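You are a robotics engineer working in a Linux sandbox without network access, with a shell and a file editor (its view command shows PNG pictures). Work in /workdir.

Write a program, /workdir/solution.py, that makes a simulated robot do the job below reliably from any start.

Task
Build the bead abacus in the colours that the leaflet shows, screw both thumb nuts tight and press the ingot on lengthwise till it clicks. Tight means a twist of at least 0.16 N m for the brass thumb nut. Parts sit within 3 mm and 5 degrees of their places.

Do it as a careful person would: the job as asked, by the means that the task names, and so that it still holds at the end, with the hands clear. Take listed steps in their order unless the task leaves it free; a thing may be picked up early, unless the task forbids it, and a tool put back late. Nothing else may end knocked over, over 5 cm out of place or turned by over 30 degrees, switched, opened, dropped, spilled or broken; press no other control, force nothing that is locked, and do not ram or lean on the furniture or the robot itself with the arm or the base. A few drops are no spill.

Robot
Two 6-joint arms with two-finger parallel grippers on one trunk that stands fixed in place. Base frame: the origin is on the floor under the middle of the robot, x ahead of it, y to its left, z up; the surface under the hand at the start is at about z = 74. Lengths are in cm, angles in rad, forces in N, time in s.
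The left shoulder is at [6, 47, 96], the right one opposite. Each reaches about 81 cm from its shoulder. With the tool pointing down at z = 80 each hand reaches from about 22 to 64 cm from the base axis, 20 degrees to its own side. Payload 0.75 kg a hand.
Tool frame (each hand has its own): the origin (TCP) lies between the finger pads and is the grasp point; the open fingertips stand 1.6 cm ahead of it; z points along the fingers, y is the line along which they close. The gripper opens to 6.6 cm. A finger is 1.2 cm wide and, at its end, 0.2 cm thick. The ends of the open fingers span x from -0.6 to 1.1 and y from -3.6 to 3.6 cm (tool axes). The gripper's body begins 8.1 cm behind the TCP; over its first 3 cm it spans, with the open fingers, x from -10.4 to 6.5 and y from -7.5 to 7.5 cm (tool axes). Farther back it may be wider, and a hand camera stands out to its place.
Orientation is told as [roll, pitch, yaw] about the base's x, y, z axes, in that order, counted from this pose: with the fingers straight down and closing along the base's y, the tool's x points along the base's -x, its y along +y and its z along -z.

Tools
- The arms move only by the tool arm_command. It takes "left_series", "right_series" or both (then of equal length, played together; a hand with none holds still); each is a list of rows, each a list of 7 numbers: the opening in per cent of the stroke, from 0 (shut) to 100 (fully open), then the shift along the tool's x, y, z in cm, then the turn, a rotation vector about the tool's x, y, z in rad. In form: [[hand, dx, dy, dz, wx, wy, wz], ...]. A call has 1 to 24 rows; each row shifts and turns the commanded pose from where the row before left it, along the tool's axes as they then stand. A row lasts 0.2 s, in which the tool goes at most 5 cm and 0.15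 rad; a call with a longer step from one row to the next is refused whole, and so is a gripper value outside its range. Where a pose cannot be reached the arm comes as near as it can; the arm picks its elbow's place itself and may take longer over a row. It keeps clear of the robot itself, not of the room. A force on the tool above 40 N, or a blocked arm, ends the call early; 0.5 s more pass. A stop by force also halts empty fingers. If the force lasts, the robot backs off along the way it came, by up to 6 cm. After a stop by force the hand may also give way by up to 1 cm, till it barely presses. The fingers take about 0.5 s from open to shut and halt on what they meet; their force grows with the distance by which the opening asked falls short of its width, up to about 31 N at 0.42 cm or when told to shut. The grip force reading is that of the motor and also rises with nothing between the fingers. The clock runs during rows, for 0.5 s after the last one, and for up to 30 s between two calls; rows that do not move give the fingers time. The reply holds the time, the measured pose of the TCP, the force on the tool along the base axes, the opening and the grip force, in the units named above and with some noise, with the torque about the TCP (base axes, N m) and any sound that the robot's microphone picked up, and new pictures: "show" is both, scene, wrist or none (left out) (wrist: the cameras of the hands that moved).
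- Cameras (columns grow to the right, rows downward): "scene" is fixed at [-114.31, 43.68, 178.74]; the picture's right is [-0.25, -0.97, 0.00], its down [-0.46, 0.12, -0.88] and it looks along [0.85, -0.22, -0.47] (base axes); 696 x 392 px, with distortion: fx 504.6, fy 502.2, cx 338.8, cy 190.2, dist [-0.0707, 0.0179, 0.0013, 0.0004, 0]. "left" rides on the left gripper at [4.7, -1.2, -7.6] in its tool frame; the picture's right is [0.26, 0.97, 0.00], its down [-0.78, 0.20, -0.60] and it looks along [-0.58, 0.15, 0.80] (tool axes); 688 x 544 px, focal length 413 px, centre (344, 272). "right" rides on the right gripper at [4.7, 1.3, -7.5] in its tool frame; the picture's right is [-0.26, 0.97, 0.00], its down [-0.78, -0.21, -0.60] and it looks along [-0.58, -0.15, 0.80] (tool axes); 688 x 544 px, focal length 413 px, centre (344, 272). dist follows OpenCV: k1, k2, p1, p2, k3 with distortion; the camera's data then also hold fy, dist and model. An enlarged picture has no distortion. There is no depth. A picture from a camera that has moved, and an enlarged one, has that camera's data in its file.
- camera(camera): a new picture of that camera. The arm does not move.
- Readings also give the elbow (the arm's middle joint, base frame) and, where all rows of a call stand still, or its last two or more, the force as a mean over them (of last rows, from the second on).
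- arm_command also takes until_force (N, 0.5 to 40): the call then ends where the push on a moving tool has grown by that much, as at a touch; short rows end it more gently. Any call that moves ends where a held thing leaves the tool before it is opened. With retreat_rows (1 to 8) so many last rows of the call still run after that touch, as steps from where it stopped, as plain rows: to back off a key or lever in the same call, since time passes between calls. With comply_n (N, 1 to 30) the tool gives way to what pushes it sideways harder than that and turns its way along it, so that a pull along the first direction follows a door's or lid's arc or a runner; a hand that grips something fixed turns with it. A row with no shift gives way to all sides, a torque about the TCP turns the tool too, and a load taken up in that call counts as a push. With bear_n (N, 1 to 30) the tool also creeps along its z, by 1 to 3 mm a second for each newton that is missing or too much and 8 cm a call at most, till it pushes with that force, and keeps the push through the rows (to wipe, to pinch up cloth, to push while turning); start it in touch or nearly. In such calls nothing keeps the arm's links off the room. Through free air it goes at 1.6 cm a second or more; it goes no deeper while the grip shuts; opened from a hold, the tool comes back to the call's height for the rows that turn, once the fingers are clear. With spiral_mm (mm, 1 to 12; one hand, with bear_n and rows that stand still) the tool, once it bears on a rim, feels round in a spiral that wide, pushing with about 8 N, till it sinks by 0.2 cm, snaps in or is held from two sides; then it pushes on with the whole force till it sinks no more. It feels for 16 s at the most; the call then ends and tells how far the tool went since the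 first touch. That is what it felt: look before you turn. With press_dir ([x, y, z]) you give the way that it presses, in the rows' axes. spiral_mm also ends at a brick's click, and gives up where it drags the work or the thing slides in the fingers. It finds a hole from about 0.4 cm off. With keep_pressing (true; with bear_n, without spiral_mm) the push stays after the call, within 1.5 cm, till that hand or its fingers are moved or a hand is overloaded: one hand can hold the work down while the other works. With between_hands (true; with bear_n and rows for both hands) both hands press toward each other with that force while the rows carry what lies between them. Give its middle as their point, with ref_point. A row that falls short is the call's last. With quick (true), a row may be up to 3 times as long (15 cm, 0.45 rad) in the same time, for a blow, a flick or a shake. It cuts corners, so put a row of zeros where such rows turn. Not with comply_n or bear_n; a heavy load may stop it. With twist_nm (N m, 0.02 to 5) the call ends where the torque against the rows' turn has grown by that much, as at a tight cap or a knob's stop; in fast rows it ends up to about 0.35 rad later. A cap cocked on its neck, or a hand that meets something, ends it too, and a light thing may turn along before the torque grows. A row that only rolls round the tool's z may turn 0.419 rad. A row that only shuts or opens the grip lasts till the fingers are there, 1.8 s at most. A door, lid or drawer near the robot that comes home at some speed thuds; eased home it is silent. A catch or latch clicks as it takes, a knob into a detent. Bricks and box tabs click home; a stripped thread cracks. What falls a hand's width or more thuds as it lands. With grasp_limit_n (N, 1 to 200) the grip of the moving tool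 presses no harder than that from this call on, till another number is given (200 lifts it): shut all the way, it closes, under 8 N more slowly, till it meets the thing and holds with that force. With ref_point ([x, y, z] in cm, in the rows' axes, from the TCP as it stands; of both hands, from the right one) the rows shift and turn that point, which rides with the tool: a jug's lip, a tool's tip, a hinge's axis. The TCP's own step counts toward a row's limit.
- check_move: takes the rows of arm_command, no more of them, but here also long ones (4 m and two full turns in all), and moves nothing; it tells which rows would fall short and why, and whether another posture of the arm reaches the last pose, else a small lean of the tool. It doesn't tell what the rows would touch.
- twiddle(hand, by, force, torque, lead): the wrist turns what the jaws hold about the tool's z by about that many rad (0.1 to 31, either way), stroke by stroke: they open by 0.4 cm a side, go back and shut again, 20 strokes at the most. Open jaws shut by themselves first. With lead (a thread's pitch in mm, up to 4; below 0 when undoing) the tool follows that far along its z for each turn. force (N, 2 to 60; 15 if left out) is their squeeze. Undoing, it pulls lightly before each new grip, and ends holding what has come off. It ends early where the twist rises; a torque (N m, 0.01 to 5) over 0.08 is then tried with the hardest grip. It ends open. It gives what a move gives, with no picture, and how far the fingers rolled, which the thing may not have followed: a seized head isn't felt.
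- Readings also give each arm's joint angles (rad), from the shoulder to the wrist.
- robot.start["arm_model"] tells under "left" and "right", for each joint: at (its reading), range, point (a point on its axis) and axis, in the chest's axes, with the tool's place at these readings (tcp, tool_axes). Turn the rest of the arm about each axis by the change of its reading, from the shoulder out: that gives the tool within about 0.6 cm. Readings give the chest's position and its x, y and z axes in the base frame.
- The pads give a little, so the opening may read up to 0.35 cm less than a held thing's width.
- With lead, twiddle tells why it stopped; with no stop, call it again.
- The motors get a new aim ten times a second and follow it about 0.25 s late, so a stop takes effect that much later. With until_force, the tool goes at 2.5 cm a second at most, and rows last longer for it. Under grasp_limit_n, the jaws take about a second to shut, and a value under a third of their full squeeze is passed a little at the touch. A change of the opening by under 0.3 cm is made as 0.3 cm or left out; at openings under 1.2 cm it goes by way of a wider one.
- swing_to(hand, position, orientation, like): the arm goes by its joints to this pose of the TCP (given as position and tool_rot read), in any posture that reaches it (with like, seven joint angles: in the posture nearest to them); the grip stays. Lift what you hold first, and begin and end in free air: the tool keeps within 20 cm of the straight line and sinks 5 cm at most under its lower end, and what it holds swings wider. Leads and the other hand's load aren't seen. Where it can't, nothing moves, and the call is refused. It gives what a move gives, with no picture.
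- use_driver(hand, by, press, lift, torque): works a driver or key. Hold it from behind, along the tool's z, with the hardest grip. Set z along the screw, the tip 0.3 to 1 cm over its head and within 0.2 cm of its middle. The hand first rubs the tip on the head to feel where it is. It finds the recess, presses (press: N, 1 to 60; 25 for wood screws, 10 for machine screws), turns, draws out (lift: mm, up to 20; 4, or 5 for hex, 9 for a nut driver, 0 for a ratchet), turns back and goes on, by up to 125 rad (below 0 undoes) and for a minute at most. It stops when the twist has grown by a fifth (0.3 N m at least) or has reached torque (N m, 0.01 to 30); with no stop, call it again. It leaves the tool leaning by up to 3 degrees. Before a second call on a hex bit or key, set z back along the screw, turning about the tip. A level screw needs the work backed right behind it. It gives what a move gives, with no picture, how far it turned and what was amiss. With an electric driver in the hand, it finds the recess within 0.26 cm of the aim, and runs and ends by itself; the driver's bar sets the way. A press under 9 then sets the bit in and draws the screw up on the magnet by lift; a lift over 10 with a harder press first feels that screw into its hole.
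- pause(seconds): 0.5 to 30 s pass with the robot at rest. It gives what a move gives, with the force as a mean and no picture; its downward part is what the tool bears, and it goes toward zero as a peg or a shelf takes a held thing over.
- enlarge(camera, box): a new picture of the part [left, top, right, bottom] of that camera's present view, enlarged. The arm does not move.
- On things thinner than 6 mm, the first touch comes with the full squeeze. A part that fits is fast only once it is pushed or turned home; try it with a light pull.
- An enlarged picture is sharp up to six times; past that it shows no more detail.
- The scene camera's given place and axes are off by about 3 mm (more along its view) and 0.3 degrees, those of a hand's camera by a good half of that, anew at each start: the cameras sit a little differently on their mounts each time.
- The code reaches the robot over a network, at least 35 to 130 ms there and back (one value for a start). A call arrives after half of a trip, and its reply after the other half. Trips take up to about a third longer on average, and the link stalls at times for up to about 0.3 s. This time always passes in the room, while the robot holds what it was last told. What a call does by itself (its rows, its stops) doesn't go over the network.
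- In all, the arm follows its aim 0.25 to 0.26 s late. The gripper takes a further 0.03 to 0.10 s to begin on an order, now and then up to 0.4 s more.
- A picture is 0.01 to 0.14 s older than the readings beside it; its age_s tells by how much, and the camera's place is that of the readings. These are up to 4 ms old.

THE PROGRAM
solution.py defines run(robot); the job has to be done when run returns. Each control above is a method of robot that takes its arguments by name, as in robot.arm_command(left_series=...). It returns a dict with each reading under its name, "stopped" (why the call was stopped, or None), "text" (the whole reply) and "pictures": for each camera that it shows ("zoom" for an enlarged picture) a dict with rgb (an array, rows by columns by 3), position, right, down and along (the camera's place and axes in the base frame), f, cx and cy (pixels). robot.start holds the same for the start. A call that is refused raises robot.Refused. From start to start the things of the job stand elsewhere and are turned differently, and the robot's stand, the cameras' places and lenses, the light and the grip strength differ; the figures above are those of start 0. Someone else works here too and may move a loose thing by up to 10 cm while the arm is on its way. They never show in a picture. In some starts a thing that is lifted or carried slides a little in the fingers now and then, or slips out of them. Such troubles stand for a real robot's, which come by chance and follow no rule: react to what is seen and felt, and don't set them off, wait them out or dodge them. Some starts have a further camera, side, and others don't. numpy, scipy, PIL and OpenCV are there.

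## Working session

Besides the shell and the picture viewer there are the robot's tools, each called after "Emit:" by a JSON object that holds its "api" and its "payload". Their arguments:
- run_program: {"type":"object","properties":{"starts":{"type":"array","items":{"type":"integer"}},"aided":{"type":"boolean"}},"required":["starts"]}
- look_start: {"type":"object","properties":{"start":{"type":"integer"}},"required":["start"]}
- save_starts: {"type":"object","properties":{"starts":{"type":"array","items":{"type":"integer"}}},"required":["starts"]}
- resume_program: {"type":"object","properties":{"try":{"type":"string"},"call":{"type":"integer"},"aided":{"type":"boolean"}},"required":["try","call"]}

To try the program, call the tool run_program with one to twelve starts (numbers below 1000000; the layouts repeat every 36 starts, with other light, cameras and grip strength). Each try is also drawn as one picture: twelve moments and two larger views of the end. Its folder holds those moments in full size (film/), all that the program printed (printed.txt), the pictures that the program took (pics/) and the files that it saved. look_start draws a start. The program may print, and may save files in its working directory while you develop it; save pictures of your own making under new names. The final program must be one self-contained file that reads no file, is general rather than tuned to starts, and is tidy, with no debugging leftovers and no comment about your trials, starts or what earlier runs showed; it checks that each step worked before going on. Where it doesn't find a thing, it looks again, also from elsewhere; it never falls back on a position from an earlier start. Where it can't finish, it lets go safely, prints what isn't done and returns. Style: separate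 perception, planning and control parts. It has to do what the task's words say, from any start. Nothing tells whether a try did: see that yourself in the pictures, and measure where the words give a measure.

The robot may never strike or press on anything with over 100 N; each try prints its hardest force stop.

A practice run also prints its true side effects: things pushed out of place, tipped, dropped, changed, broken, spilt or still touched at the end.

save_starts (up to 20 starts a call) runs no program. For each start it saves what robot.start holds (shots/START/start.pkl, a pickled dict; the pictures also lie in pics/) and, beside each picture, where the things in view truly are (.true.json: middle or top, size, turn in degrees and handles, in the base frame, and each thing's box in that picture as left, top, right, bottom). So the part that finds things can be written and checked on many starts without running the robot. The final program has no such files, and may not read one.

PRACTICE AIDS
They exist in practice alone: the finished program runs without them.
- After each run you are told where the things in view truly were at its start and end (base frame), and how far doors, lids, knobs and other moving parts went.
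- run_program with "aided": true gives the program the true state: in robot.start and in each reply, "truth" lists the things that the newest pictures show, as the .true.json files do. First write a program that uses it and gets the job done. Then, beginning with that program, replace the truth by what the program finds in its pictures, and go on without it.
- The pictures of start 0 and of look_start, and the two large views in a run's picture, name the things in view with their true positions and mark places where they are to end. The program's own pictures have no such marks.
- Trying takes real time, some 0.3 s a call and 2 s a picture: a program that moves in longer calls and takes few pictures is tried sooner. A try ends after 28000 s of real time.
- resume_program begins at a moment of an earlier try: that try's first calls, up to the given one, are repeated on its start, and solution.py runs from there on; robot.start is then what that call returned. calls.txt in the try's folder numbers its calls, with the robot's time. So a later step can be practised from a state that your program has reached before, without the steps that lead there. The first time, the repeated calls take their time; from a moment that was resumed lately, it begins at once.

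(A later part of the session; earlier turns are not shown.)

```bash
cd /workdir && cat src/a_head.py src/b_geometry.py src/c_shapes.py src/d_view.py
```

```text
"""Builds the bead abacus with two soft arms and their hand cameras.

Lengths are in cm, angles in rad, forces in N. The file has five parts: geometry,
the kit's shapes, perception, planning, control; the job itself comes last.
"""
from collections import Counter
from dataclasses import dataclass, field
from functools import cached_property
from itertools import islice, product

import cv2
import numpy as np
from numpy.linalg import inv, norm
from scipy import ndimage
from scipy.optimize import least_squares
from scipy.spatial import ConvexHull
from scipy.spatial.transform import Rotation

rad = np.radians
# ---------------------------------------------------------------- geometry

DOWN = np.diag([-1.0, 1.0, -1.0])       # tool axes with the fingers straight down
UP = np.array([0.0, 0.0, 1.0])


def rotation(vector):
    return cv2.Rodrigues(np.asarray(vector, float))[0]


def rotation_vector(matrix):
    return Rotation.from_matrix(matrix).as_rotvec()


def about(axis, angle):
    """Rotations about the x, y or z axis (0, 1, 2); takes an array of angles too."""
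    angle = np.asarray(angle, float)
    i, j = (axis + 1) % 3, (axis + 2) % 3
    R = np.zeros(angle.shape + (3, 3))
    R[..., axis, axis] = 1
    R[..., i, i] = R[..., j, j] = np.cos(angle)
    R[..., j, i] = np.sin(angle)
    R[..., i, j] = -np.sin(angle)
    return R


def pose(position=(0, 0, 0), R=np.eye(3)):
    position, R = np.asarray(position, float), np.asarray(R, float)
    T = np.zeros(np.broadcast_shapes(position.shape[:-1], R.shape[:-2]) + (4, 4))
    T[..., :3, :3], T[..., :3, 3], T[..., 3, 3] = R, position, 1
    return T


def upright(x, y, z, yaw=0.0):
    return pose([x, y, z], about(2, yaw))


def shifted(T, shift):
    return pose(T[..., :3, 3] + shift, T[..., :3, :3])


def apply(T, points):
    return np.asarray(points, float) @ np.swapaxes(T[..., :3, :3], -1, -2) + (
        T[:3, 3] if T.ndim == 2 else T[..., None, :3, 3])


def yaw_of(T):
    return np.arctan2(T[1, 0], T[0, 0])


def lean_of(T):
    """Angle between a frame's z axis and the vertical, whichever way up."""
    return np.arccos(min(abs(T[2, 2]), 1.0))


def wrap(angle, period=2 * np.pi):
    return (angle + period / 2) % period - period / 2


def grid(*axes):
    return np.stack(np.meshgrid(*axes, indexing="ij"), -1).reshape(-1, len(axes))


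def outline_gap(xy, T, size, corner=0.0):
    """Distance of points outside (positive) or inside a rectangle with rounded corners."""
    local = np.abs((xy - T[:2, 3]) @ T[:2, :2]) - np.divide(size[:2], 2) + corner
    return norm(np.maximum(local, 0), axis=-1) + np.minimum(local.max(-1), 0) - corner


def tool_axes(heading, tilt=0.0, roll=0.0):
    """Fingers down, their tips swung out towards `heading` by `tilt`, then rolled."""
    return about(2, heading) @ about(1, -np.asarray(tilt)) @ DOWN @ about(2, roll)


class Kinematics:
    """Closed-form model of one arm: waist, shoulder, elbow and a three-joint wrist."""
    UPPER = np.array([5.955, 0.0, 30.0])
    FOREARM = 30.0
    HAND = 19.975
    JOINTS = [0, 1, 3, 4, 5, 6]         # the readings hold one unused entry
    MARGIN = np.array([0.15, 0.05, 0.15, 0.15, 0.15, 0.15])

    def __init__(self, start, side):
        model = start["arm_model"][side]
        self.shoulder = np.add(start["chest position"], model["point"][1])
        mirror = np.sign(model["axis"][0][2])
        self.signs = np.array([mirror, 1, 1, mirror, 1, mirror])
        self.low, self.high = np.array(model["range"])[self.JOINTS].T

    def links(self, q):
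        """Elbow position, wrist position and tool pose."""
        a = np.moveaxis(q * self.signs, -1, 0)
        R = about(2, a[0]) @ about(1, a[1])
        elbow = self.shoulder + R @ self.UPPER
        R = R @ about(1, a[2])
        wrist = elbow + R[..., 2] * self.FOREARM
        R = R @ about(2, a[3]) @ about(1, a[4]) @ about(2, a[5])
        return elbow, wrist, pose(wrist + R[..., 2] * self.HAND, R)

    def forward(self, q):
        return self.links(q)[2]

    def inverse(self, T):
        """Joint angles with the elbow up and the wrist bent down; NaN out of reach."""
        d = T[..., :3, 3] - self.HAND * T[..., :3, 2] - self.shoulder
        span, upper, fore = np.linalg.norm(d, axis=-1), np.linalg.norm(self.UPPER), self.FOREARM
        with np.errstate(invalid="ignore"):
            line = np.arccos(d[..., 2] / span)
            first = line - np.arccos((upper**2 + span**2 - fore**2) / (2 * upper * span))
            second = line + np.arccos((fore**2 + span**2 - upper**2) / (2 * fore * span))
        waist = np.arctan2(d[..., 1], d[..., 0])
        lift = first - np.arctan2(self.UPPER[0], self.UPPER[2])
        M = np.swapaxes(about(2, waist) @ about(1, second), -1, -2) @ T[..., :3, :3]
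        return self.signs * np.stack([
            waist, lift, second - lift, np.arctan2(M[..., 1, 2], M[..., 0, 2]),
            np.arccos(np.clip(M[..., 2, 2], -1, 1)), np.arctan2(M[..., 2, 1], -M[..., 2, 0])], -1)

    def jacobian(self, q, point=(0, 0, 0)):
        """Shift of a point of the tool (cm) and turn of the tool (rad) per rad of each joint."""
        step = 1e-5
        T, moved = self.forward(q), self.forward(q + step * np.eye(6))
        shift = (moved - T)[:, :3] @ np.append(point, 1)
        return np.hstack([shift, rotation_vector(moved[:, :3, :3] @ T[:3, :3].T)]).T / step

    def comfortable(self, q):
        """Well inside the joint ranges, with the elbow and the wrist not stretched out."""
        inside = ((q > self.low + self.MARGIN) & (q < self.high - self.MARGIN)).all(-1)
        return inside & (q[..., 2] > 0.55) & (q[..., 4] > 0.2) & (np.abs(q[..., 3]) < 1.3)
# ---------------------------------------------------------------- the kit's shapes
# Every part has its origin in the middle of its underside and its length along x.


class Solid:
    """A convex body, given by its corners."""

    def __init__(self, corners):
        self.corners = np.asarray(corners, float)
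        planes = ConvexHull(self.corners).equations
        self.planes = planes[np.unique(planes.round(3), axis=0, return_index=True)[1]]

    def hides(self, eye, points, margin=0.0):
        """Whether the body, grown by `margin`, lies between the eye and each point."""
        normal = self.planes[:, :3]
        outside = normal @ eye + self.planes[:, 3] - margin
        rate = (points - eye) @ normal.T
        with np.errstate(divide="ignore", invalid="ignore"):
            cut = -outside / rate
        enter = np.where(rate < 0, cut, 0).max(1)
        leave = np.where(rate >= 0, cut, 1).min(1)
        return np.maximum(enter, 0) < np.minimum(leave, 0.995)


@dataclass
class Shape:
    """Convex bodies, and closed lines on upward faces (holes, rims) that show as edges."""
    solids: list
    rims: list = field(default_factory=list)


def circle(radius, z, x=0.0, count=24):
    angle = np.arange(count) * 2 * np.pi / count
    return np.stack([x + radius * np.cos(angle), radius * np.sin(angle), np.full(count, z)], 1)


def turned(profile, x=0.0, count=24):
    return Solid(np.vstack([circle(radius, z, x, count) for radius, z in profile]))


def rectangle(length, width, z):
    return np.array([[i * length / 2, j * width / 2, z]
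                     for i, j in ((1, 1), (-1, 1), (-1, -1), (1, -1))])


def bar_shape(length, width, height, holes):
    top = rectangle(length, width, height)
    return Shape([Solid(np.vstack([rectangle(length, width, 0), top]))],
                 [circle(radius, height, x) for x, radius in holes])


RODS = (-4.4, 0.0, 4.4)
POSTS = (-8.3, 8.3)
PIN_TOP = {-8.3: 17.4, -4.4: 16.4, 0.0: 17.4, 4.4: 16.4, 8.3: 17.4}
FOOT_SIZE = (20.5, 7.5, 2.4)
BEAM_SEAT, RAIL_SEAT, RAIL_TOP = 10.6, 15.2, 16.6
FULL_OPENING = 6.6

COLOURS = ("red", "green", "white", "yellow")
BARS = ("beam", "rail")
ROUND = (*COLOURS, "nut")
SMALL = (*ROUND, "ingot")
SIZE = {"nut": (2.3, 2.3, 2.2), "ingot": (4.0, 2.6, 2.4), "foot": FOOT_SIZE,
        "beam": (19.6, 2.7, 1.2), "rail": (20.5, 3.0, 1.4),
        **{colour: (2.8, 2.8, 1.6) for colour in COLOURS}}


def corner_of(kind):
    return 1.1 if kind in SMALL else 0.0


def bead_shape():
    side = [(0.85, 0.0), (1.24, 0.18), (1.39, 0.45)]
    return Shape([turned(side + [(radius, 1.6 - z) for radius, z in side], count=32)],
                 [circle(0.35, 1.45)])


def nut_shape():
    return Shape([turned([(1.15, 0.0), (1.15, 1.25), (0.87, 1.7), (0.5, 2.07), (0.05, 2.2)])])


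def ingot_shape():
    rim = circle(1.0, 0.0, count=32)
    rim = rim * [1.96, 1.31, 0] + (1.61 + 0.57 * rim[:, :1] ** 2) * UP
    return Shape([Solid(np.vstack([rim, circle(1.05, 1.1)])), turned([(0.93, 0.0), (1.05, 1.1)])])


def foot_shape():
    solids = [Solid(np.vstack([rectangle(*FOOT_SIZE[:2], 0), rectangle(*FOOT_SIZE)]))]
    for x, top in PIN_TOP.items():
        root = RAIL_SEAT if x in POSTS else FOOT_SIZE[2]
        solids.append(turned([(0.29, root), (0.29, top - 0.25), (0.16, top)], x, 16))
    for x in POSTS:
        solids += [turned([(1.05, FOOT_SIZE[2]), (1.05, BEAM_SEAT)], x),
                   turned([(0.645, BEAM_SEAT), (0.645, RAIL_SEAT - 0.15), (0.52, RAIL_SEAT)], x)]
    return Shape(solids)


SHAPES = {"nut": nut_shape(), "ingot": ingot_shape(), "foot": foot_shape(),
          "beam": bar_shape(*SIZE["beam"], [(x, 0.36) for x in RODS] + [(x, 0.7) for x in POSTS]),
          "rail": bar_shape(*SIZE["rail"], [(x, 0.36) for x in RODS + POSTS]),
          **dict.fromkeys(COLOURS, bead_shape())}


# The leaflet's origin is in the middle of its lower front edge; it leans back along y.
SHEET_SIZE = (42.1, 30.4)
SHEET = pose(R=about(0, rad(60.4)))
SHEET_CORNERS = apply(SHEET, rectangle(*SHEET_SIZE, 0) + [0, SHEET_SIZE[1] / 2, 0])
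SHEET_SHAPE = Shape([Solid([*SHEET_CORNERS, [0, 10, 13]])])
LEAFLET = Solid([*SHEET_CORNERS, [-21, 21, 0], [21, 21, 0]])


def finger_shape(opening):
    """Both fingers in the tool frame."""
    corners = np.array([[0.85, -0.015, 1.53], [-0.15, -0.015, 1.53], [0.756, 0.195, 1.755],
                        [-2.707, 0.696, -5.5], [-2.707, 2.5, -5.5],
                        [2.236, 3.291, -5.5], [2.236, 0.5, -5.5]]) + [0, opening / 2, 0]
    return Shape([Solid(corners), Solid(corners * [1, -1, 1])])
# ---------------------------------------------------------------- perception: pictures


def camera_frame(picture):
    left, _, right = np.linalg.svd(np.stack([picture[k] for k in ("right", "down", "along")], 1))
    return pose(picture["position"], left @ right)


class Camera:
    """The lens that took a picture, set in a given pose."""

    def __init__(self, picture, frame, blockers=()):
        self.focal = picture["f"]
        self.centre = np.array([picture["cx"], picture["cy"]]) - 0.5
        self.size = np.array(picture["rgb"].shape[1::-1])
        self.frame = frame
        self.blockers = list(blockers)      # (shape, pose) of what stands in the way

    @property
    def eye(self):
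        return self.frame[:3, 3]

    def project(self, points):
        local = (points - self.eye) @ self.frame[:3, :3]
        return local[..., :2] / np.maximum(local[..., 2:], 0.5) * self.focal + self.centre

    def inside(self, pixels, border=1):
        return ((pixels >= border) & (pixels < self.size - 1 - border)).all(-1)

    def hidden(self, points, bodies, margin=0.1):
        result = np.zeros(len(points), bool)
        for shape, T in bodies:
            back = inv(T)
            eye, local = apply(back, self.eye), apply(back, points)
            for solid in shape.solids:
                result |= solid.hides(eye, local, margin)
        return result

    def silhouette(self, bodies, grow=0):
        """The pixels that these bodies take up, grown or shrunk by so many."""
        mask = np.zeros(self.size[::-1], np.uint8)
        for shape, T in bodies:
            for solid in shape.solids:
                corners = self.project(apply(T, solid.corners)).round().astype(np.int32)
                cv2.fillConvexPoly(mask, cv2.convexHull(corners), 1)
        change = cv2.dilate if grow > 0 else cv2.erode
        return change(mask, np.ones((2 * abs(grow) + 1,) * 2, np.uint8)) > 0


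class View(Camera):
    """A picture with the pose of the camera that took it."""

    def __init__(self, picture, frame, blockers=()):
        super().__init__(picture, frame, blockers)
        self.rgb = cv2.GaussianBlur(picture["rgb"].astype(np.float32), (0, 0), 0.8)

    def sample(self, image, pixels):
        """Image values at a two-dimensional array of pixel positions."""
        return cv2.remap(image, pixels.astype(np.float32), None, cv2.INTER_LINEAR,
                         borderMode=cv2.BORDER_REPLICATE)

    @cached_property
    def open(self):
        return ~self.silhouette(self.blockers, 6)

    @cached_property
    def tint(self):
        """Log red over green, blue over green, and green, less those of the table nearby."""
        red, green, blue = np.moveaxis(np.log(self.rgb + 4), -1, 0)
        colour = np.dstack([red - green, blue - green, green])
        coarse, usable = np.ascontiguousarray(colour[4::8, 4::8]), self.open[4::8, 4::8]
        teal = usable & (coarse[..., 0] < -0.1) & (coarse[..., 2] > 3.3)
        table = np.median(coarse[teal], 0) if teal.sum() > 30 else np.float32([-0.24, -0.05, 4.7])
        for blur, tolerance in ((8, [0.15, 0.1, 0.6]), (3, [0.1, 0.07, 0.3])):
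            weight = (usable & (np.abs(coarse - table) < tolerance).all(-1)).astype(np.float32)
            table = ((cv2.GaussianBlur(coarse * weight[..., None], (0, 0), blur) + 0.02 * table)
                     / (cv2.GaussianBlur(weight, (0, 0), blur)[..., None] + 0.02))
        return (colour - cv2.resize(table, tuple(self.size))).astype(np.float16)

    @cached_property
    def bare(self):
        """The pixels that show nothing but table, in light or in shadow."""
        tint = np.maximum(self.tint, [-np.inf, -np.inf, 0]).astype(np.float32)
        return norm(tint / np.float32([0.12, 0.1, 0.27]), axis=-1) < 1.15


def trace(view, corners, spacing):
    """Evenly spaced points on a closed line, with the line's normals in the picture."""
    pixels = view.project(corners)
    step = np.roll(pixels, -1, 0) - pixels
    length = norm(step, axis=1) + 1e-9
    reach = np.append(0, np.cumsum(length))
    count = int(np.clip(reach[-1] / spacing, 12, 400))
    along = (np.arange(count) + 0.5) * reach[-1] / count
    k = np.searchsorted(reach, along) - 1
    share = (along - reach[k]) / length[k]
    depth = np.maximum((corners - view.eye) @ view.frame[:3, 2], 0.5)
    share = share * depth[k] / (share * depth[k] + (1 - share) * np.roll(depth, -1)[k])
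    points = corners[k] + share[:, None] * (np.roll(corners, -1, 0) - corners)[k]
    return points, (step[:, ::-1] * [1, -1] / length[:, None])[k]


def visible_edges(view, shape, T, blockers=(), spacing=4):
    """Points on the edges of a shape that the view should show, and their normals."""
    lines = [(apply(T, rim), None) for rim in shape.rims]
    for solid in shape.solids:
        corners = apply(T, solid.corners)
        hull = cv2.convexHull(view.project(corners).astype(np.float32), returnPoints=False)
        lines.append((corners[hull.ravel()], solid))
    traces = [trace(view, corners, spacing) for corners, _ in lines]
    points, normals = (np.vstack(column) for column in zip(*traces))
    owner = np.concatenate([[i] * len(t[0]) for i, t in enumerate(traces)])
    keep = view.inside(view.project(points), 4)
    points, normals, owner = points[keep], normals[keep], owner[keep]
    hidden = view.hidden(points, view.blockers + list(blockers))
    back = inv(T)
    eye, local = apply(back, view.eye), apply(back, points)
    for i, (_, solid) in enumerate(lines):
        if solid is not None and len(shape.solids) > 1:
            hidden |= (owner != i) & solid.hides(eye, local)
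    return points[~hidden], normals[~hidden]


def find_edges(view, pixels, normals, spread):
    """Along each normal: how far off the likeliest edge lies, and its contrast."""
    offsets = np.arange(-np.ceil(2.5 * spread) - 1.5, np.ceil(2.5 * spread) + 1.6, 0.5)
    places = pixels[:, None] + normals[:, None] * offsets[:, None]
    side = normals[:, None, ::-1] * [1, -1]
    profile = sum(view.sample(view.rgb, places + shift * side) for shift in (-1.5, 0, 1.5)) / 3
    step = profile[:, 2:] - profile[:, :-2]
    step -= 0.5 * step.mean(-1, keepdims=True)
    contrast = norm(step, axis=-1) / (profile.mean((1, 2))[:, None] + 25)
    before, peak, after = contrast[:, :-2], contrast[:, 1:-1], contrast[:, 2:]
    offsets = offsets[2:-2]
    peak = peak * ((peak >= before) & (peak >= after))
    best = (np.sqrt(peak) * np.exp(-0.25 * (offsets / spread) ** 2)).argmax(1)
    before, peak, after = (a[np.arange(len(best)), best] for a in (before, peak, after))
    bend = np.minimum(before - 2 * peak + after, -1e-6)
    return offsets[best] + np.clip(0.25 * (before - after) / bend, -0.25, 0.25), peak


@dataclass
class Fit:
    pose: np.ndarray
    support: float = 0.0        # share of the expected edges that were found in place
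    count: int = 0              # how many edge points were in view


def fit_pose(view, shape, expected, freedom, start=None, blockers=(), spread=5.0, axes=np.eye(3)):
    """Moves a shape till its edges lie on those of the picture.

    `freedom` gives the likely error of `expected`: three shifts and three turns, along `axes`.
    """
    T = expected if start is None else start
    axes = np.kron(np.eye(2), axes)
    stiffness = axes / np.maximum(freedom, 1e-4) ** 2 @ axes.T
    for spread in np.append(np.geomspace(max(spread, 1.2), 1.2, 5), [1.0, 1.0]):
        points, normals = visible_edges(view, shape, T, blockers)
        if len(points) < 10:
            return Fit(T)
        pixels = view.project(points)
        miss, contrast = find_edges(view, pixels, normals, spread)
        arm = points - T[:3, 3]
        motions = [np.broadcast_to(axis, arm.shape) for axis in np.eye(3)]
        motions += [np.cross(axis, arm) for axis in np.eye(3)]
        slope = np.stack([((view.project(points + 1e-4 * motion) - pixels) * normals).sum(1) / 1e-4
                          for motion in motions], 1)
        drift = np.append(T[:3, 3] - expected[:3, 3],
                          rotation_vector(T[:3, :3] @ expected[:3, :3].T))
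        trust = 0.3 * contrast**2 / (contrast**2 + 0.04**2)
        step = np.zeros(6)
        for _ in range(4):
            weight = trust / (1 + ((miss - slope @ step) / spread) ** 2) ** 2
            step = np.linalg.solve((slope.T * weight) @ slope + stiffness,
                                   (slope.T * weight) @ miss - stiffness @ drift)
        T = pose(T[:3, 3] + step[:3], rotation(step[3:]) @ T[:3, :3])
    found = (np.abs(miss - slope @ step) < 1.3) & (contrast > 0.03)
    return Fit(T, found.mean(), len(found))
```

```bash
cd /workdir && cat src/e_finding.py src/f_scene.py src/f_seen_close.py
```

```text
# ---------------------------------------------------------------- perception: finding parts

TINTS = {"red": ((2.2, 0.18, -1.7), (1.2, 0.04, -0.9)),         # from matt to glaring
         "green": ((-0.38, -0.16, 0.44), (-0.16, -0.07, 0.33)),
         "white": ((0.35, -0.03, 0.62), (0.16, 0.05, 0.25)),
         "yellow": ((0.52, -2.2, 0.38), (0.24, -0.55, 0.28)),
         "nut": ((0.52, -1.25, -0.65), (0.37, -0.8, -0.6)),
         "ingot": ((0.66, -2.5, -0.1), (0.63, -1.1, -0.17)),
         "beam": ((0.52, -0.38, 0.38), (0.2, -0.19, 0.35)),
         "rail": ((0.85, -0.22, -0.55), (0.31, 0.0, 0.15)),
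         "table": ((-0.1, 0.03, -1.2), (0.0, 0.0, 0.1))}


@dataclass(eq=False)
class Part:
    kind: str
    pose: np.ndarray

    @property
    def body(self):
        return SHAPES[self.kind], self.pose

    @property
    def xy(self):
        return self.pose[:2, 3]

    @property
    def middle(self):
        return apply(self.pose, UP * SIZE[self.kind][2] / 2)

    @property
    def outline(self):
        """Points close together on its footprint."""
        length, width, _ = SIZE[self.kind]
        local = grid(np.linspace(-length / 2, length / 2, int(length) + 1),
                     np.linspace(-width / 2, width / 2, int(width) + 1), [0.0])
        return apply(self.pose, local)[:, :2]

    def gap(self, xy):
        return outline_gap(xy, self.pose, SIZE[self.kind], corner_of(self.kind))


def on_table(shift, turn=0.0):
    """The freedom of something that lies flat."""
    return np.array([shift, shift, 0, 0, 0, turn])


def tint_gaps(tints, kinds):
    """How far each tint lies from the range of each of these materials."""
    scale = np.array([0.07, 0.08, 0.2])
    matt, glaring = (np.array([TINTS[kind][end] for kind in kinds]) / scale for end in (0, 1))
    off, span = np.asarray(tints)[..., None, :] / scale - matt, glaring - matt
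    share = np.clip((off * span).sum(-1) / (span**2).sum(-1), 0, 1)
    return norm(off - share[..., None] * span, axis=-1)


def material(views, body, kinds=tuple(TINTS)):
    """Which material shows where the body should be; None if that can't be seen."""
    tints = np.vstack([view.tint[view.silhouette([body], -2) & view.open] for view in views])
    if len(tints) < 30:
        return None
    return kinds[tint_gaps(np.median(tints.astype(float), 0), kinds).argmin()]


class Plan:
    """Views laid over one another on one level, as if seen from straight above."""
    CELL = 0.3
    XY = np.stack(np.meshgrid(np.arange(10, 88, CELL), np.arange(-72, 72, CELL), indexing="ij"), -1)

    def __init__(self, views, z, tall=()):
        points = np.dstack([self.XY, np.full(self.XY.shape[:2], z)])
        seen, bare = np.zeros((2, *self.XY.shape[:2]))
        for view in views:
            pixels = view.project(points)
            steep = norm(self.XY - view.eye[:2], axis=-1) < 1.4 * (view.eye[2] - z)
            unhidden = np.uint8(view.open & ~view.silhouette(tall, 3))
            shown = steep & view.inside(pixels) & (view.sample(unhidden, pixels) > 0)
            seen += shown
            bare += shown * view.sample(np.float32(view.bare), pixels)
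        self.bare = bare > 0.3 * seen
        self.covered = (seen > 0) & ~self.bare

    @classmethod
    def cell(cls, xy):
        index = np.rint((np.asarray(xy) - cls.XY[0, 0]) / cls.CELL).astype(int)
        return tuple(np.moveaxis(np.clip(index, 0, np.subtract(cls.XY.shape[:2], 1)), -1, 0))

    @classmethod
    def distance_to(cls, cells):
        return cv2.distanceTransform(np.uint8(~cells), cv2.DIST_L2, 5) * cls.CELL

    def search(self, size, yaws, least, corner=0.0):
        """Places (x, y, yaw) where that outline is covered with bare table round it, best first."""
        steps = np.arange(-(reach := int((norm(size[:2]) / 2 + 1.5) / self.CELL)), reach + 1)
        patch = np.stack(np.meshgrid(steps, steps, indexing="ij"), -1) * self.CELL
        evidence = np.float32(self.covered) - self.bare
        best, best_yaw = np.full((2, *evidence.shape), -2.0)
        for yaw in yaws:
            gap = outline_gap(patch, upright(0, 0, 0, yaw), size, corner)
            inner, band = gap < -0.3, (gap > 0.6) & (gap < 1.3)
            score = cv2.filter2D(evidence, -1, inner / inner.sum() - band / band.sum(),
                                 borderType=cv2.BORDER_CONSTANT)
            score = cv2.GaussianBlur(score, (0, 0), 0.8)
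            best_yaw[score > best] = yaw
            best = np.maximum(best, score)
        places = []
        while best.max() > least and len(places) < 40:
            peak = np.unravel_index(best.argmax(), best.shape)
            places.append((*self.XY[peak], best_yaw[peak]))
            taken = upright(*self.XY[peak], 0, best_yaw[peak])
            best[outline_gap(self.XY, taken, size, corner) < 0.9] = -2
        return places


def spot_small_parts(view, table):
    """The beads, nuts and ingots that one view shows."""
    parts = []
    for x, y, _ in Plan([view], table + 0.9).search((2.4, 2.4), [0.0], 1.1, corner=1.2):
        kind = material([view], (SHAPES["nut"], upright(x, y, table - 0.2)))
        if kind in SMALL:
            yaws = np.arange(4) * np.pi / 4 if kind == "ingot" else [0.0]
            fits = [fit_pose(view, SHAPES[kind], upright(x, y, table, yaw),
                             on_table(0.5, 0.5 * (kind == "ingot")), spread=3) for yaw in yaws]
            fit = max(fits, key=lambda fit: fit.support)
            if fit.support > 0.55:
                parts.append(Part(kind, fit.pose))
    return parts


def camera_mount(pictures, told_mount):
    """The camera's true place on the gripper, from where it sees the open fingers."""
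    freedom = np.array([0.1, 0.1, 0.15, 0.003, 0.003, 0.003])
    fits = [fit_pose(View(picture, told_mount), finger_shape(FULL_OPENING), np.eye(4), freedom,
                     spread=14) for picture in pictures]
    good = np.array([fit.pose for fit in fits if fit.support > max(f.support for f in fits) - 0.05])
    turn = np.median(rotation_vector(good[:, :3, :3]), 0)
    return inv(pose(np.median(good[:, :3, 3], 0), rotation(turn))) @ told_mount


def calibrate(shots, table):
    """Joint offsets for which all the pictures agree on where the small parts lie.

    A shot is (arm model, camera mount, joint readings, view). Returns the offsets by arm
    model, or None if the pictures have too little in common.
    """
    models = list(dict.fromkeys(shot[0] for shot in shots))
    seen = [(i, part) for i, shot in enumerate(shots) for part in spot_small_parts(shot[3], table)]
    if len(seen) < 20:
        return None
    source, kinds = np.array([i for i, _ in seen]), np.array([part.kind for _, part in seen])
    rays = np.array([apply(inv(shots[i][3].frame), part.middle) for i, part in seen])
    levels = np.array([part.middle[2] for _, part in seen])
    first, second = np.nonzero((kinds[:, None] == kinds) & (source[:, None] < source))
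    noise = np.hypot(*norm(rays, axis=1)[[first, second]]) / 250
    likely = np.tile(rad([1.0, 1.0, 1.0, 2.5, 1.0, 2.5]), len(models))

    def gaps(offsets):
        by_model = dict(zip(models, offsets.reshape(-1, 6)))
        frames = np.array([model.forward(q + by_model[model]) @ mount
                           for model, mount, q, _ in shots])[source]
        ways = np.einsum("nij,nj->ni", frames[:, :3, :3], rays)
        spots = frames[:, :2, 3] + ways[:, :2] * ((levels - frames[:, 2, 3]) / ways[:, 2])[:, None]
        return spots[first] - spots[second]

    offsets = np.zeros(len(likely))
    for scale in np.geomspace(3.0, 0.4, 16):
        miss = gaps(offsets)
        slope = np.stack([(gaps(offsets + step) - miss).ravel() / 1e-5
                          for step in 1e-5 * np.eye(len(offsets))], 1)
        match = np.exp(-0.5 * (miss**2).sum(1) / scale**2)
        weight = np.repeat(match / (noise**2 + (scale - 0.4) ** 2) / 3, 2)
        offsets -= np.linalg.solve((slope.T * weight) @ slope + np.diag(likely**-2),
                                   (slope.T * weight) @ miss.ravel() + offsets / likely**2)
    matched = np.concatenate([source[first[match > 0.3]], source[second[match > 0.3]]])
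    if min(sum(shots[i][0] is model for i in matched) for model in models) < 25:
        return None
    return dict(zip(models, offsets.reshape(-1, 6)))
# ---------------------------------------------------------------- perception: the leaflet

# Where on the sheet the bead steps show the middle one of their three new beads.
BEAD_STEPS = np.array([[-5.05, 21.6], [5.05, 22.05], [15.2, 22.55], [-15.15, 14.1], [5.05, 15.4]])
NEXT_ROD = np.array([1.27, -0.18])


def on_sheet(leaflet, places):
    return apply(leaflet @ SHEET, np.insert(places, 2, 0.0, axis=-1))


def find_leaflet(views, table):
    """The stand of the sheet for which the views show paper inside its edge and none outside."""
    places = grid(np.arange(-24, 24.1, 2), np.arange(-3, 34, 2))
    gap = outline_gap(places, upright(0, SHEET_SIZE[1] / 2, 0), SHEET_SIZE)
    places, wanted = places[gap > -3.5], -np.sign(gap[gap > -3.5])
    papers = []
    for view in views:
        red, blue, light = np.moveaxis(view.tint, -1, 0)
        paper = (np.abs(red - 0.25) < 0.2) & (np.abs(blue) < 0.15) & (light > -0.15)
        papers.append(np.pad((np.float32(paper) - 0.35) * view.open, 1))
    stands = grid(np.arange(44, 84, 3), np.arange(-39, 40, 3), rad(np.arange(-130, -49, 10)))
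    for step in (1.0, 0.35, 0.0):
        frames = pose(np.insert(stands[:, :2], 2, table, axis=1), about(2, stands[:, 2]))
        points = on_sheet(frames, places)
        score = sum(view.sample(paper, view.project(points) + 1) @ wanted
                    for view, paper in zip(views, papers))
        stands = stands[score.argmax()] + step * grid(*[np.arange(-3, 4)] * 3) * [1, 1, rad(3)]
    return frames[score.argmax()] if score.max() > 40 else None


def read_leaflet(views, leaflet):
    """The colours of the five rows of beads from the bottom up, with None for an unread row.

    The rows are the same from either side, so both outer beads vote on one colour.
    """
    patch = grid(np.linspace(-0.25, 0.25, 5), np.linspace(-0.12, 0.2, 4))
    votes = np.zeros((len(BEAD_STEPS), 2, len(COLOURS)))
    for view in views:
        fit = fit_pose(view, SHEET_SHAPE, leaflet, np.array([0.5, 0.5, 0.2, 0.01, 0.01, 0.02]), spread=8)
        if fit.support < 0.6 or fit.count < 100:
            continue
        for (row, step), rod in product(enumerate(BEAD_STEPS), (-1, 0, 1)):
            centres = np.array([step + rod * NEXT_ROD, step + [-3.9, 0]])
            pixels = view.project(on_sheet(fit.pose, centres[:, None] + patch))
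            if view.inside(pixels).all() and view.sample(np.uint8(view.open), pixels).all():
                bead, paper = np.log(view.sample(view.rgb, pixels) + 4).mean(1)
                red, green, blue = bead - paper
                lead = {"red": red - green - 0.1, "green": 2 * (green - red), "white": 0.17,
                        "yellow": green - blue - 0.05}
                votes[row, abs(rod), COLOURS.index(max(lead, key=lead.get))] += 1
    clear = (votes.max(-1) > votes.sum(-1) / 2).all(-1)
    return [(COLOURS[outer], COLOURS[middle], COLOURS[outer]) if read else None
            for (middle, outer), read in zip(votes.argmax(-1), clear)]


# ---------------------------------------------------------------- perception: the whole table


def best_fit(views, shape, expected, freedom):
    fits = [fit_pose(view, shape, expected, freedom) for view in views]
    return max(fits, key=lambda fit: fit.support**3 * fit.count)


def find_foot(views, table):
    for x, y, yaw in Plan(views, table + 2.2).search(FOOT_SIZE, rad(np.arange(0, 180, 4)), 1.2):
        fit = best_fit(views, SHAPES["foot"], upright(x, y, table, yaw), on_table(0.5, 0.04))
        if fit.support > 0.5:
            return Part("foot", fit.pose)
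    return None


def find_bars(views, table, tall):
    bars = {}
    for x, y, yaw in Plan(views, table + 1.2, tall).search((20, 2.8), rad(np.arange(0, 180, 3)), 1.2):
        guess = upright(x, y, table, yaw)
        kind = material(views, (SHAPES["beam"], guess))
        if kind in BARS and kind not in bars:
            fit = best_fit(views, SHAPES[kind], guess, on_table(0.5, 0.04))
            if fit.support > 0.6:
                bars[kind] = Part(kind, fit.pose)
    return list(bars.values())


def find_small_parts(views, table, plan, bars):
    """Merges what the views show singly, and drops what another view shows to be bare table."""
    sightings = [part for view in views for part in spot_small_parts(view, table)]
    parts = []
    while sightings:
        group = max(([other for other in sightings if norm(other.xy - part.xy) < 1.0]
                     for part in sightings), key=len)
        sightings = [part for part in sightings if part not in group]
        kind = Counter(part.kind for part in group).most_common(1)[0][0]
        group = [part for part in group if part.kind == kind]
        xy = np.median([part.xy for part in group], 0)
        yaw = np.angle(sum(np.exp(2j * yaw_of(part.pose)) for part in group)) / 2
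        apart = all(other.gap(xy) > 0.7 for other in parts + bars)
        if apart and plan.covered[Plan.cell(xy + circle(0.6, 0)[:, :2])].mean() > 0.7:
            parts.append(Part(kind, upright(*xy, table, yaw)))
    return parts


class Scene:
    """What lies where on the table, from a round of views."""

    def __init__(self, views, table, leaflet, foot, mounted):
        self.table, self.leaflet, self.foot = table, leaflet, foot
        self.mounted = mounted              # parts on the foot, with poses in its frame
        tall = [(self.shape_of(foot), foot.pose), (Shape([LEAFLET]), leaflet)]
        plan = Plan(views, table + 0.9, tall)
        bars = find_bars(views, table, tall)
        self.parts = bars + find_small_parts(views, table, plan, bars)
        self._map_the_rest(plan)

    def place_foot(self, seen):
        """Notes the foot as standing on the table, with its pins' tips where a view had them."""
        self.foot.pose = upright(*apply(seen, UP * RAIL_TOP)[:2], self.table, yaw_of(seen))

    def shape_of(self, part, but=()):
        """A part's shape; the foot's takes in what is mounted on it."""
        if part is not self.foot:
            return SHAPES[part.kind]
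        return Shape(SHAPES["foot"].solids + [Solid(apply(slot.pose, solid.corners))
                                              for slot in self.mounted if slot not in but
                                              for solid in SHAPES[slot.kind].solids])

    def _map_the_rest(self, plan):
        """Distance maps: to the table's edge, and to small and large things that aren't ours."""
        def opened(cells, width):
            disc = cv2.getStructuringElement(cv2.MORPH_ELLIPSE, (int(width / Plan.CELL) | 1,) * 2)
            return cv2.morphologyEx(np.uint8(cells), cv2.MORPH_OPEN, disc) > 0

        pieces, _ = ndimage.label(opened(plan.bare, 2.0))
        top = pieces == np.bincount(pieces.ravel())[1:].argmax() + 1
        top = cv2.fillConvexPoly(np.uint8(top), cv2.convexHull(cv2.findNonZero(np.uint8(top))), 1) > 0
        strange = plan.covered & top
        for part in [self.foot, *self.parts]:
            strange &= part.gap(Plan.XY) > 1.0
        self.to_edge = Plan.distance_to(~top)
        self.to_clutter = {3.0: Plan.distance_to(opened(strange, 1.2)),     # by likely height
                           14.0: Plan.distance_to(opened(strange, 4.0))}
# ---------------------------------------------------------------- perception: close up


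def search_pose(view, shape, expected, freedom, shifts, **options):
    """Fits a shape from one start after another, till one fit is convincing."""
    best = Fit(expected)
    for shift in sorted(shifts, key=norm):
        fit = fit_pose(view, shape, shifted(expected, shift), freedom, spread=8, **options)
        best = max(best, fit, key=lambda fit: fit.support * (fit.count >= 25))
        if best.support > 0.75:
            break
    return best


def locate_part(view, scene, part):
    """A loose part's exact pose; None if it no longer lies where it did."""
    around = [(scene.shape_of(other), other.pose) for other in [scene.foot, *scene.parts]
              if other is not part and other.gap(part.xy) < 12]
    turn = {"ingot": 0.2, "beam": 0.05, "rail": 0.05}.get(part.kind, 0.0)
    fit = search_pose(view, SHAPES[part.kind], part.pose, np.array([0.5, 0.5, 0.06, 0, 0, turn]),
                      grid([-0.6, 0, 0.6], [-0.6, 0, 0.6], [0]), blockers=around)
    if fit.support < 0.5 or material([view], (SHAPES[part.kind], fit.pose)) != part.kind:
        return None
    return fit.pose


def locate_foot(view, scene, held=(), reach=1):
    """The foot's pose, as this view has it; None if it isn't within some mm times `reach`."""
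    steps = 0.7 * np.arange(-reach, reach + 1)
    fit = search_pose(view, scene.shape_of(scene.foot), scene.foot.pose,
                      np.array([0.4, 0.4, 0.15, 0.005, 0.005, 0.03]), grid(steps, steps, [0]),
                      blockers=held)
    return fit.pose if fit.support > 0.55 and fit.count > 80 else None


def locate_held(view, tool, part):
    """The pose in the tool frame of a part between the fingers; None if it isn't there."""
    skew = 0.15 if part.kind == "ingot" else 0.02
    shifts = grid([-0.6, 0, 0.6], [0], [-0.5, 0, 0.5]) @ tool[:3, :3].T
    fit = search_pose(view, SHAPES[part.kind], tool @ part.pose,
                      np.array([0.3, 0.1, 0.2, 0.015, 0.05, skew]), shifts, axes=tool[:3, :3])
    return inv(tool) @ fit.pose if fit.support > 0.5 else None


def locate_mounted(view, scene, foot, slot, play=0.1):
    """The pose of the part in a slot, if one of the right kind is on that pin near its seat."""
    turn = 0.3 * (slot.kind == "ingot")
    fit = fit_pose(view, SHAPES[slot.kind], foot @ slot.pose, np.array([0.15, 0.15, play, 0, 0, turn]),
                   blockers=[(scene.shape_of(scene.foot, but=[slot]), foot)])
    if slot.kind in COLOURS and material([view], (SHAPES[slot.kind], fit.pose)) != slot.kind:
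        return None
    return fit.pose if fit.support > 0.5 else None


def is_seated(view, scene, foot, slot):
    """Whether the slot's part shows within 3 mm and 5 degrees of its place."""
    seen = locate_mounted(view, scene, foot, slot)
    if seen is None:
        return False
    off = inv(foot @ slot.pose) @ seen
    return norm(off[:3, 3]) < 0.3 and abs(yaw_of(off)) < rad(5)
```

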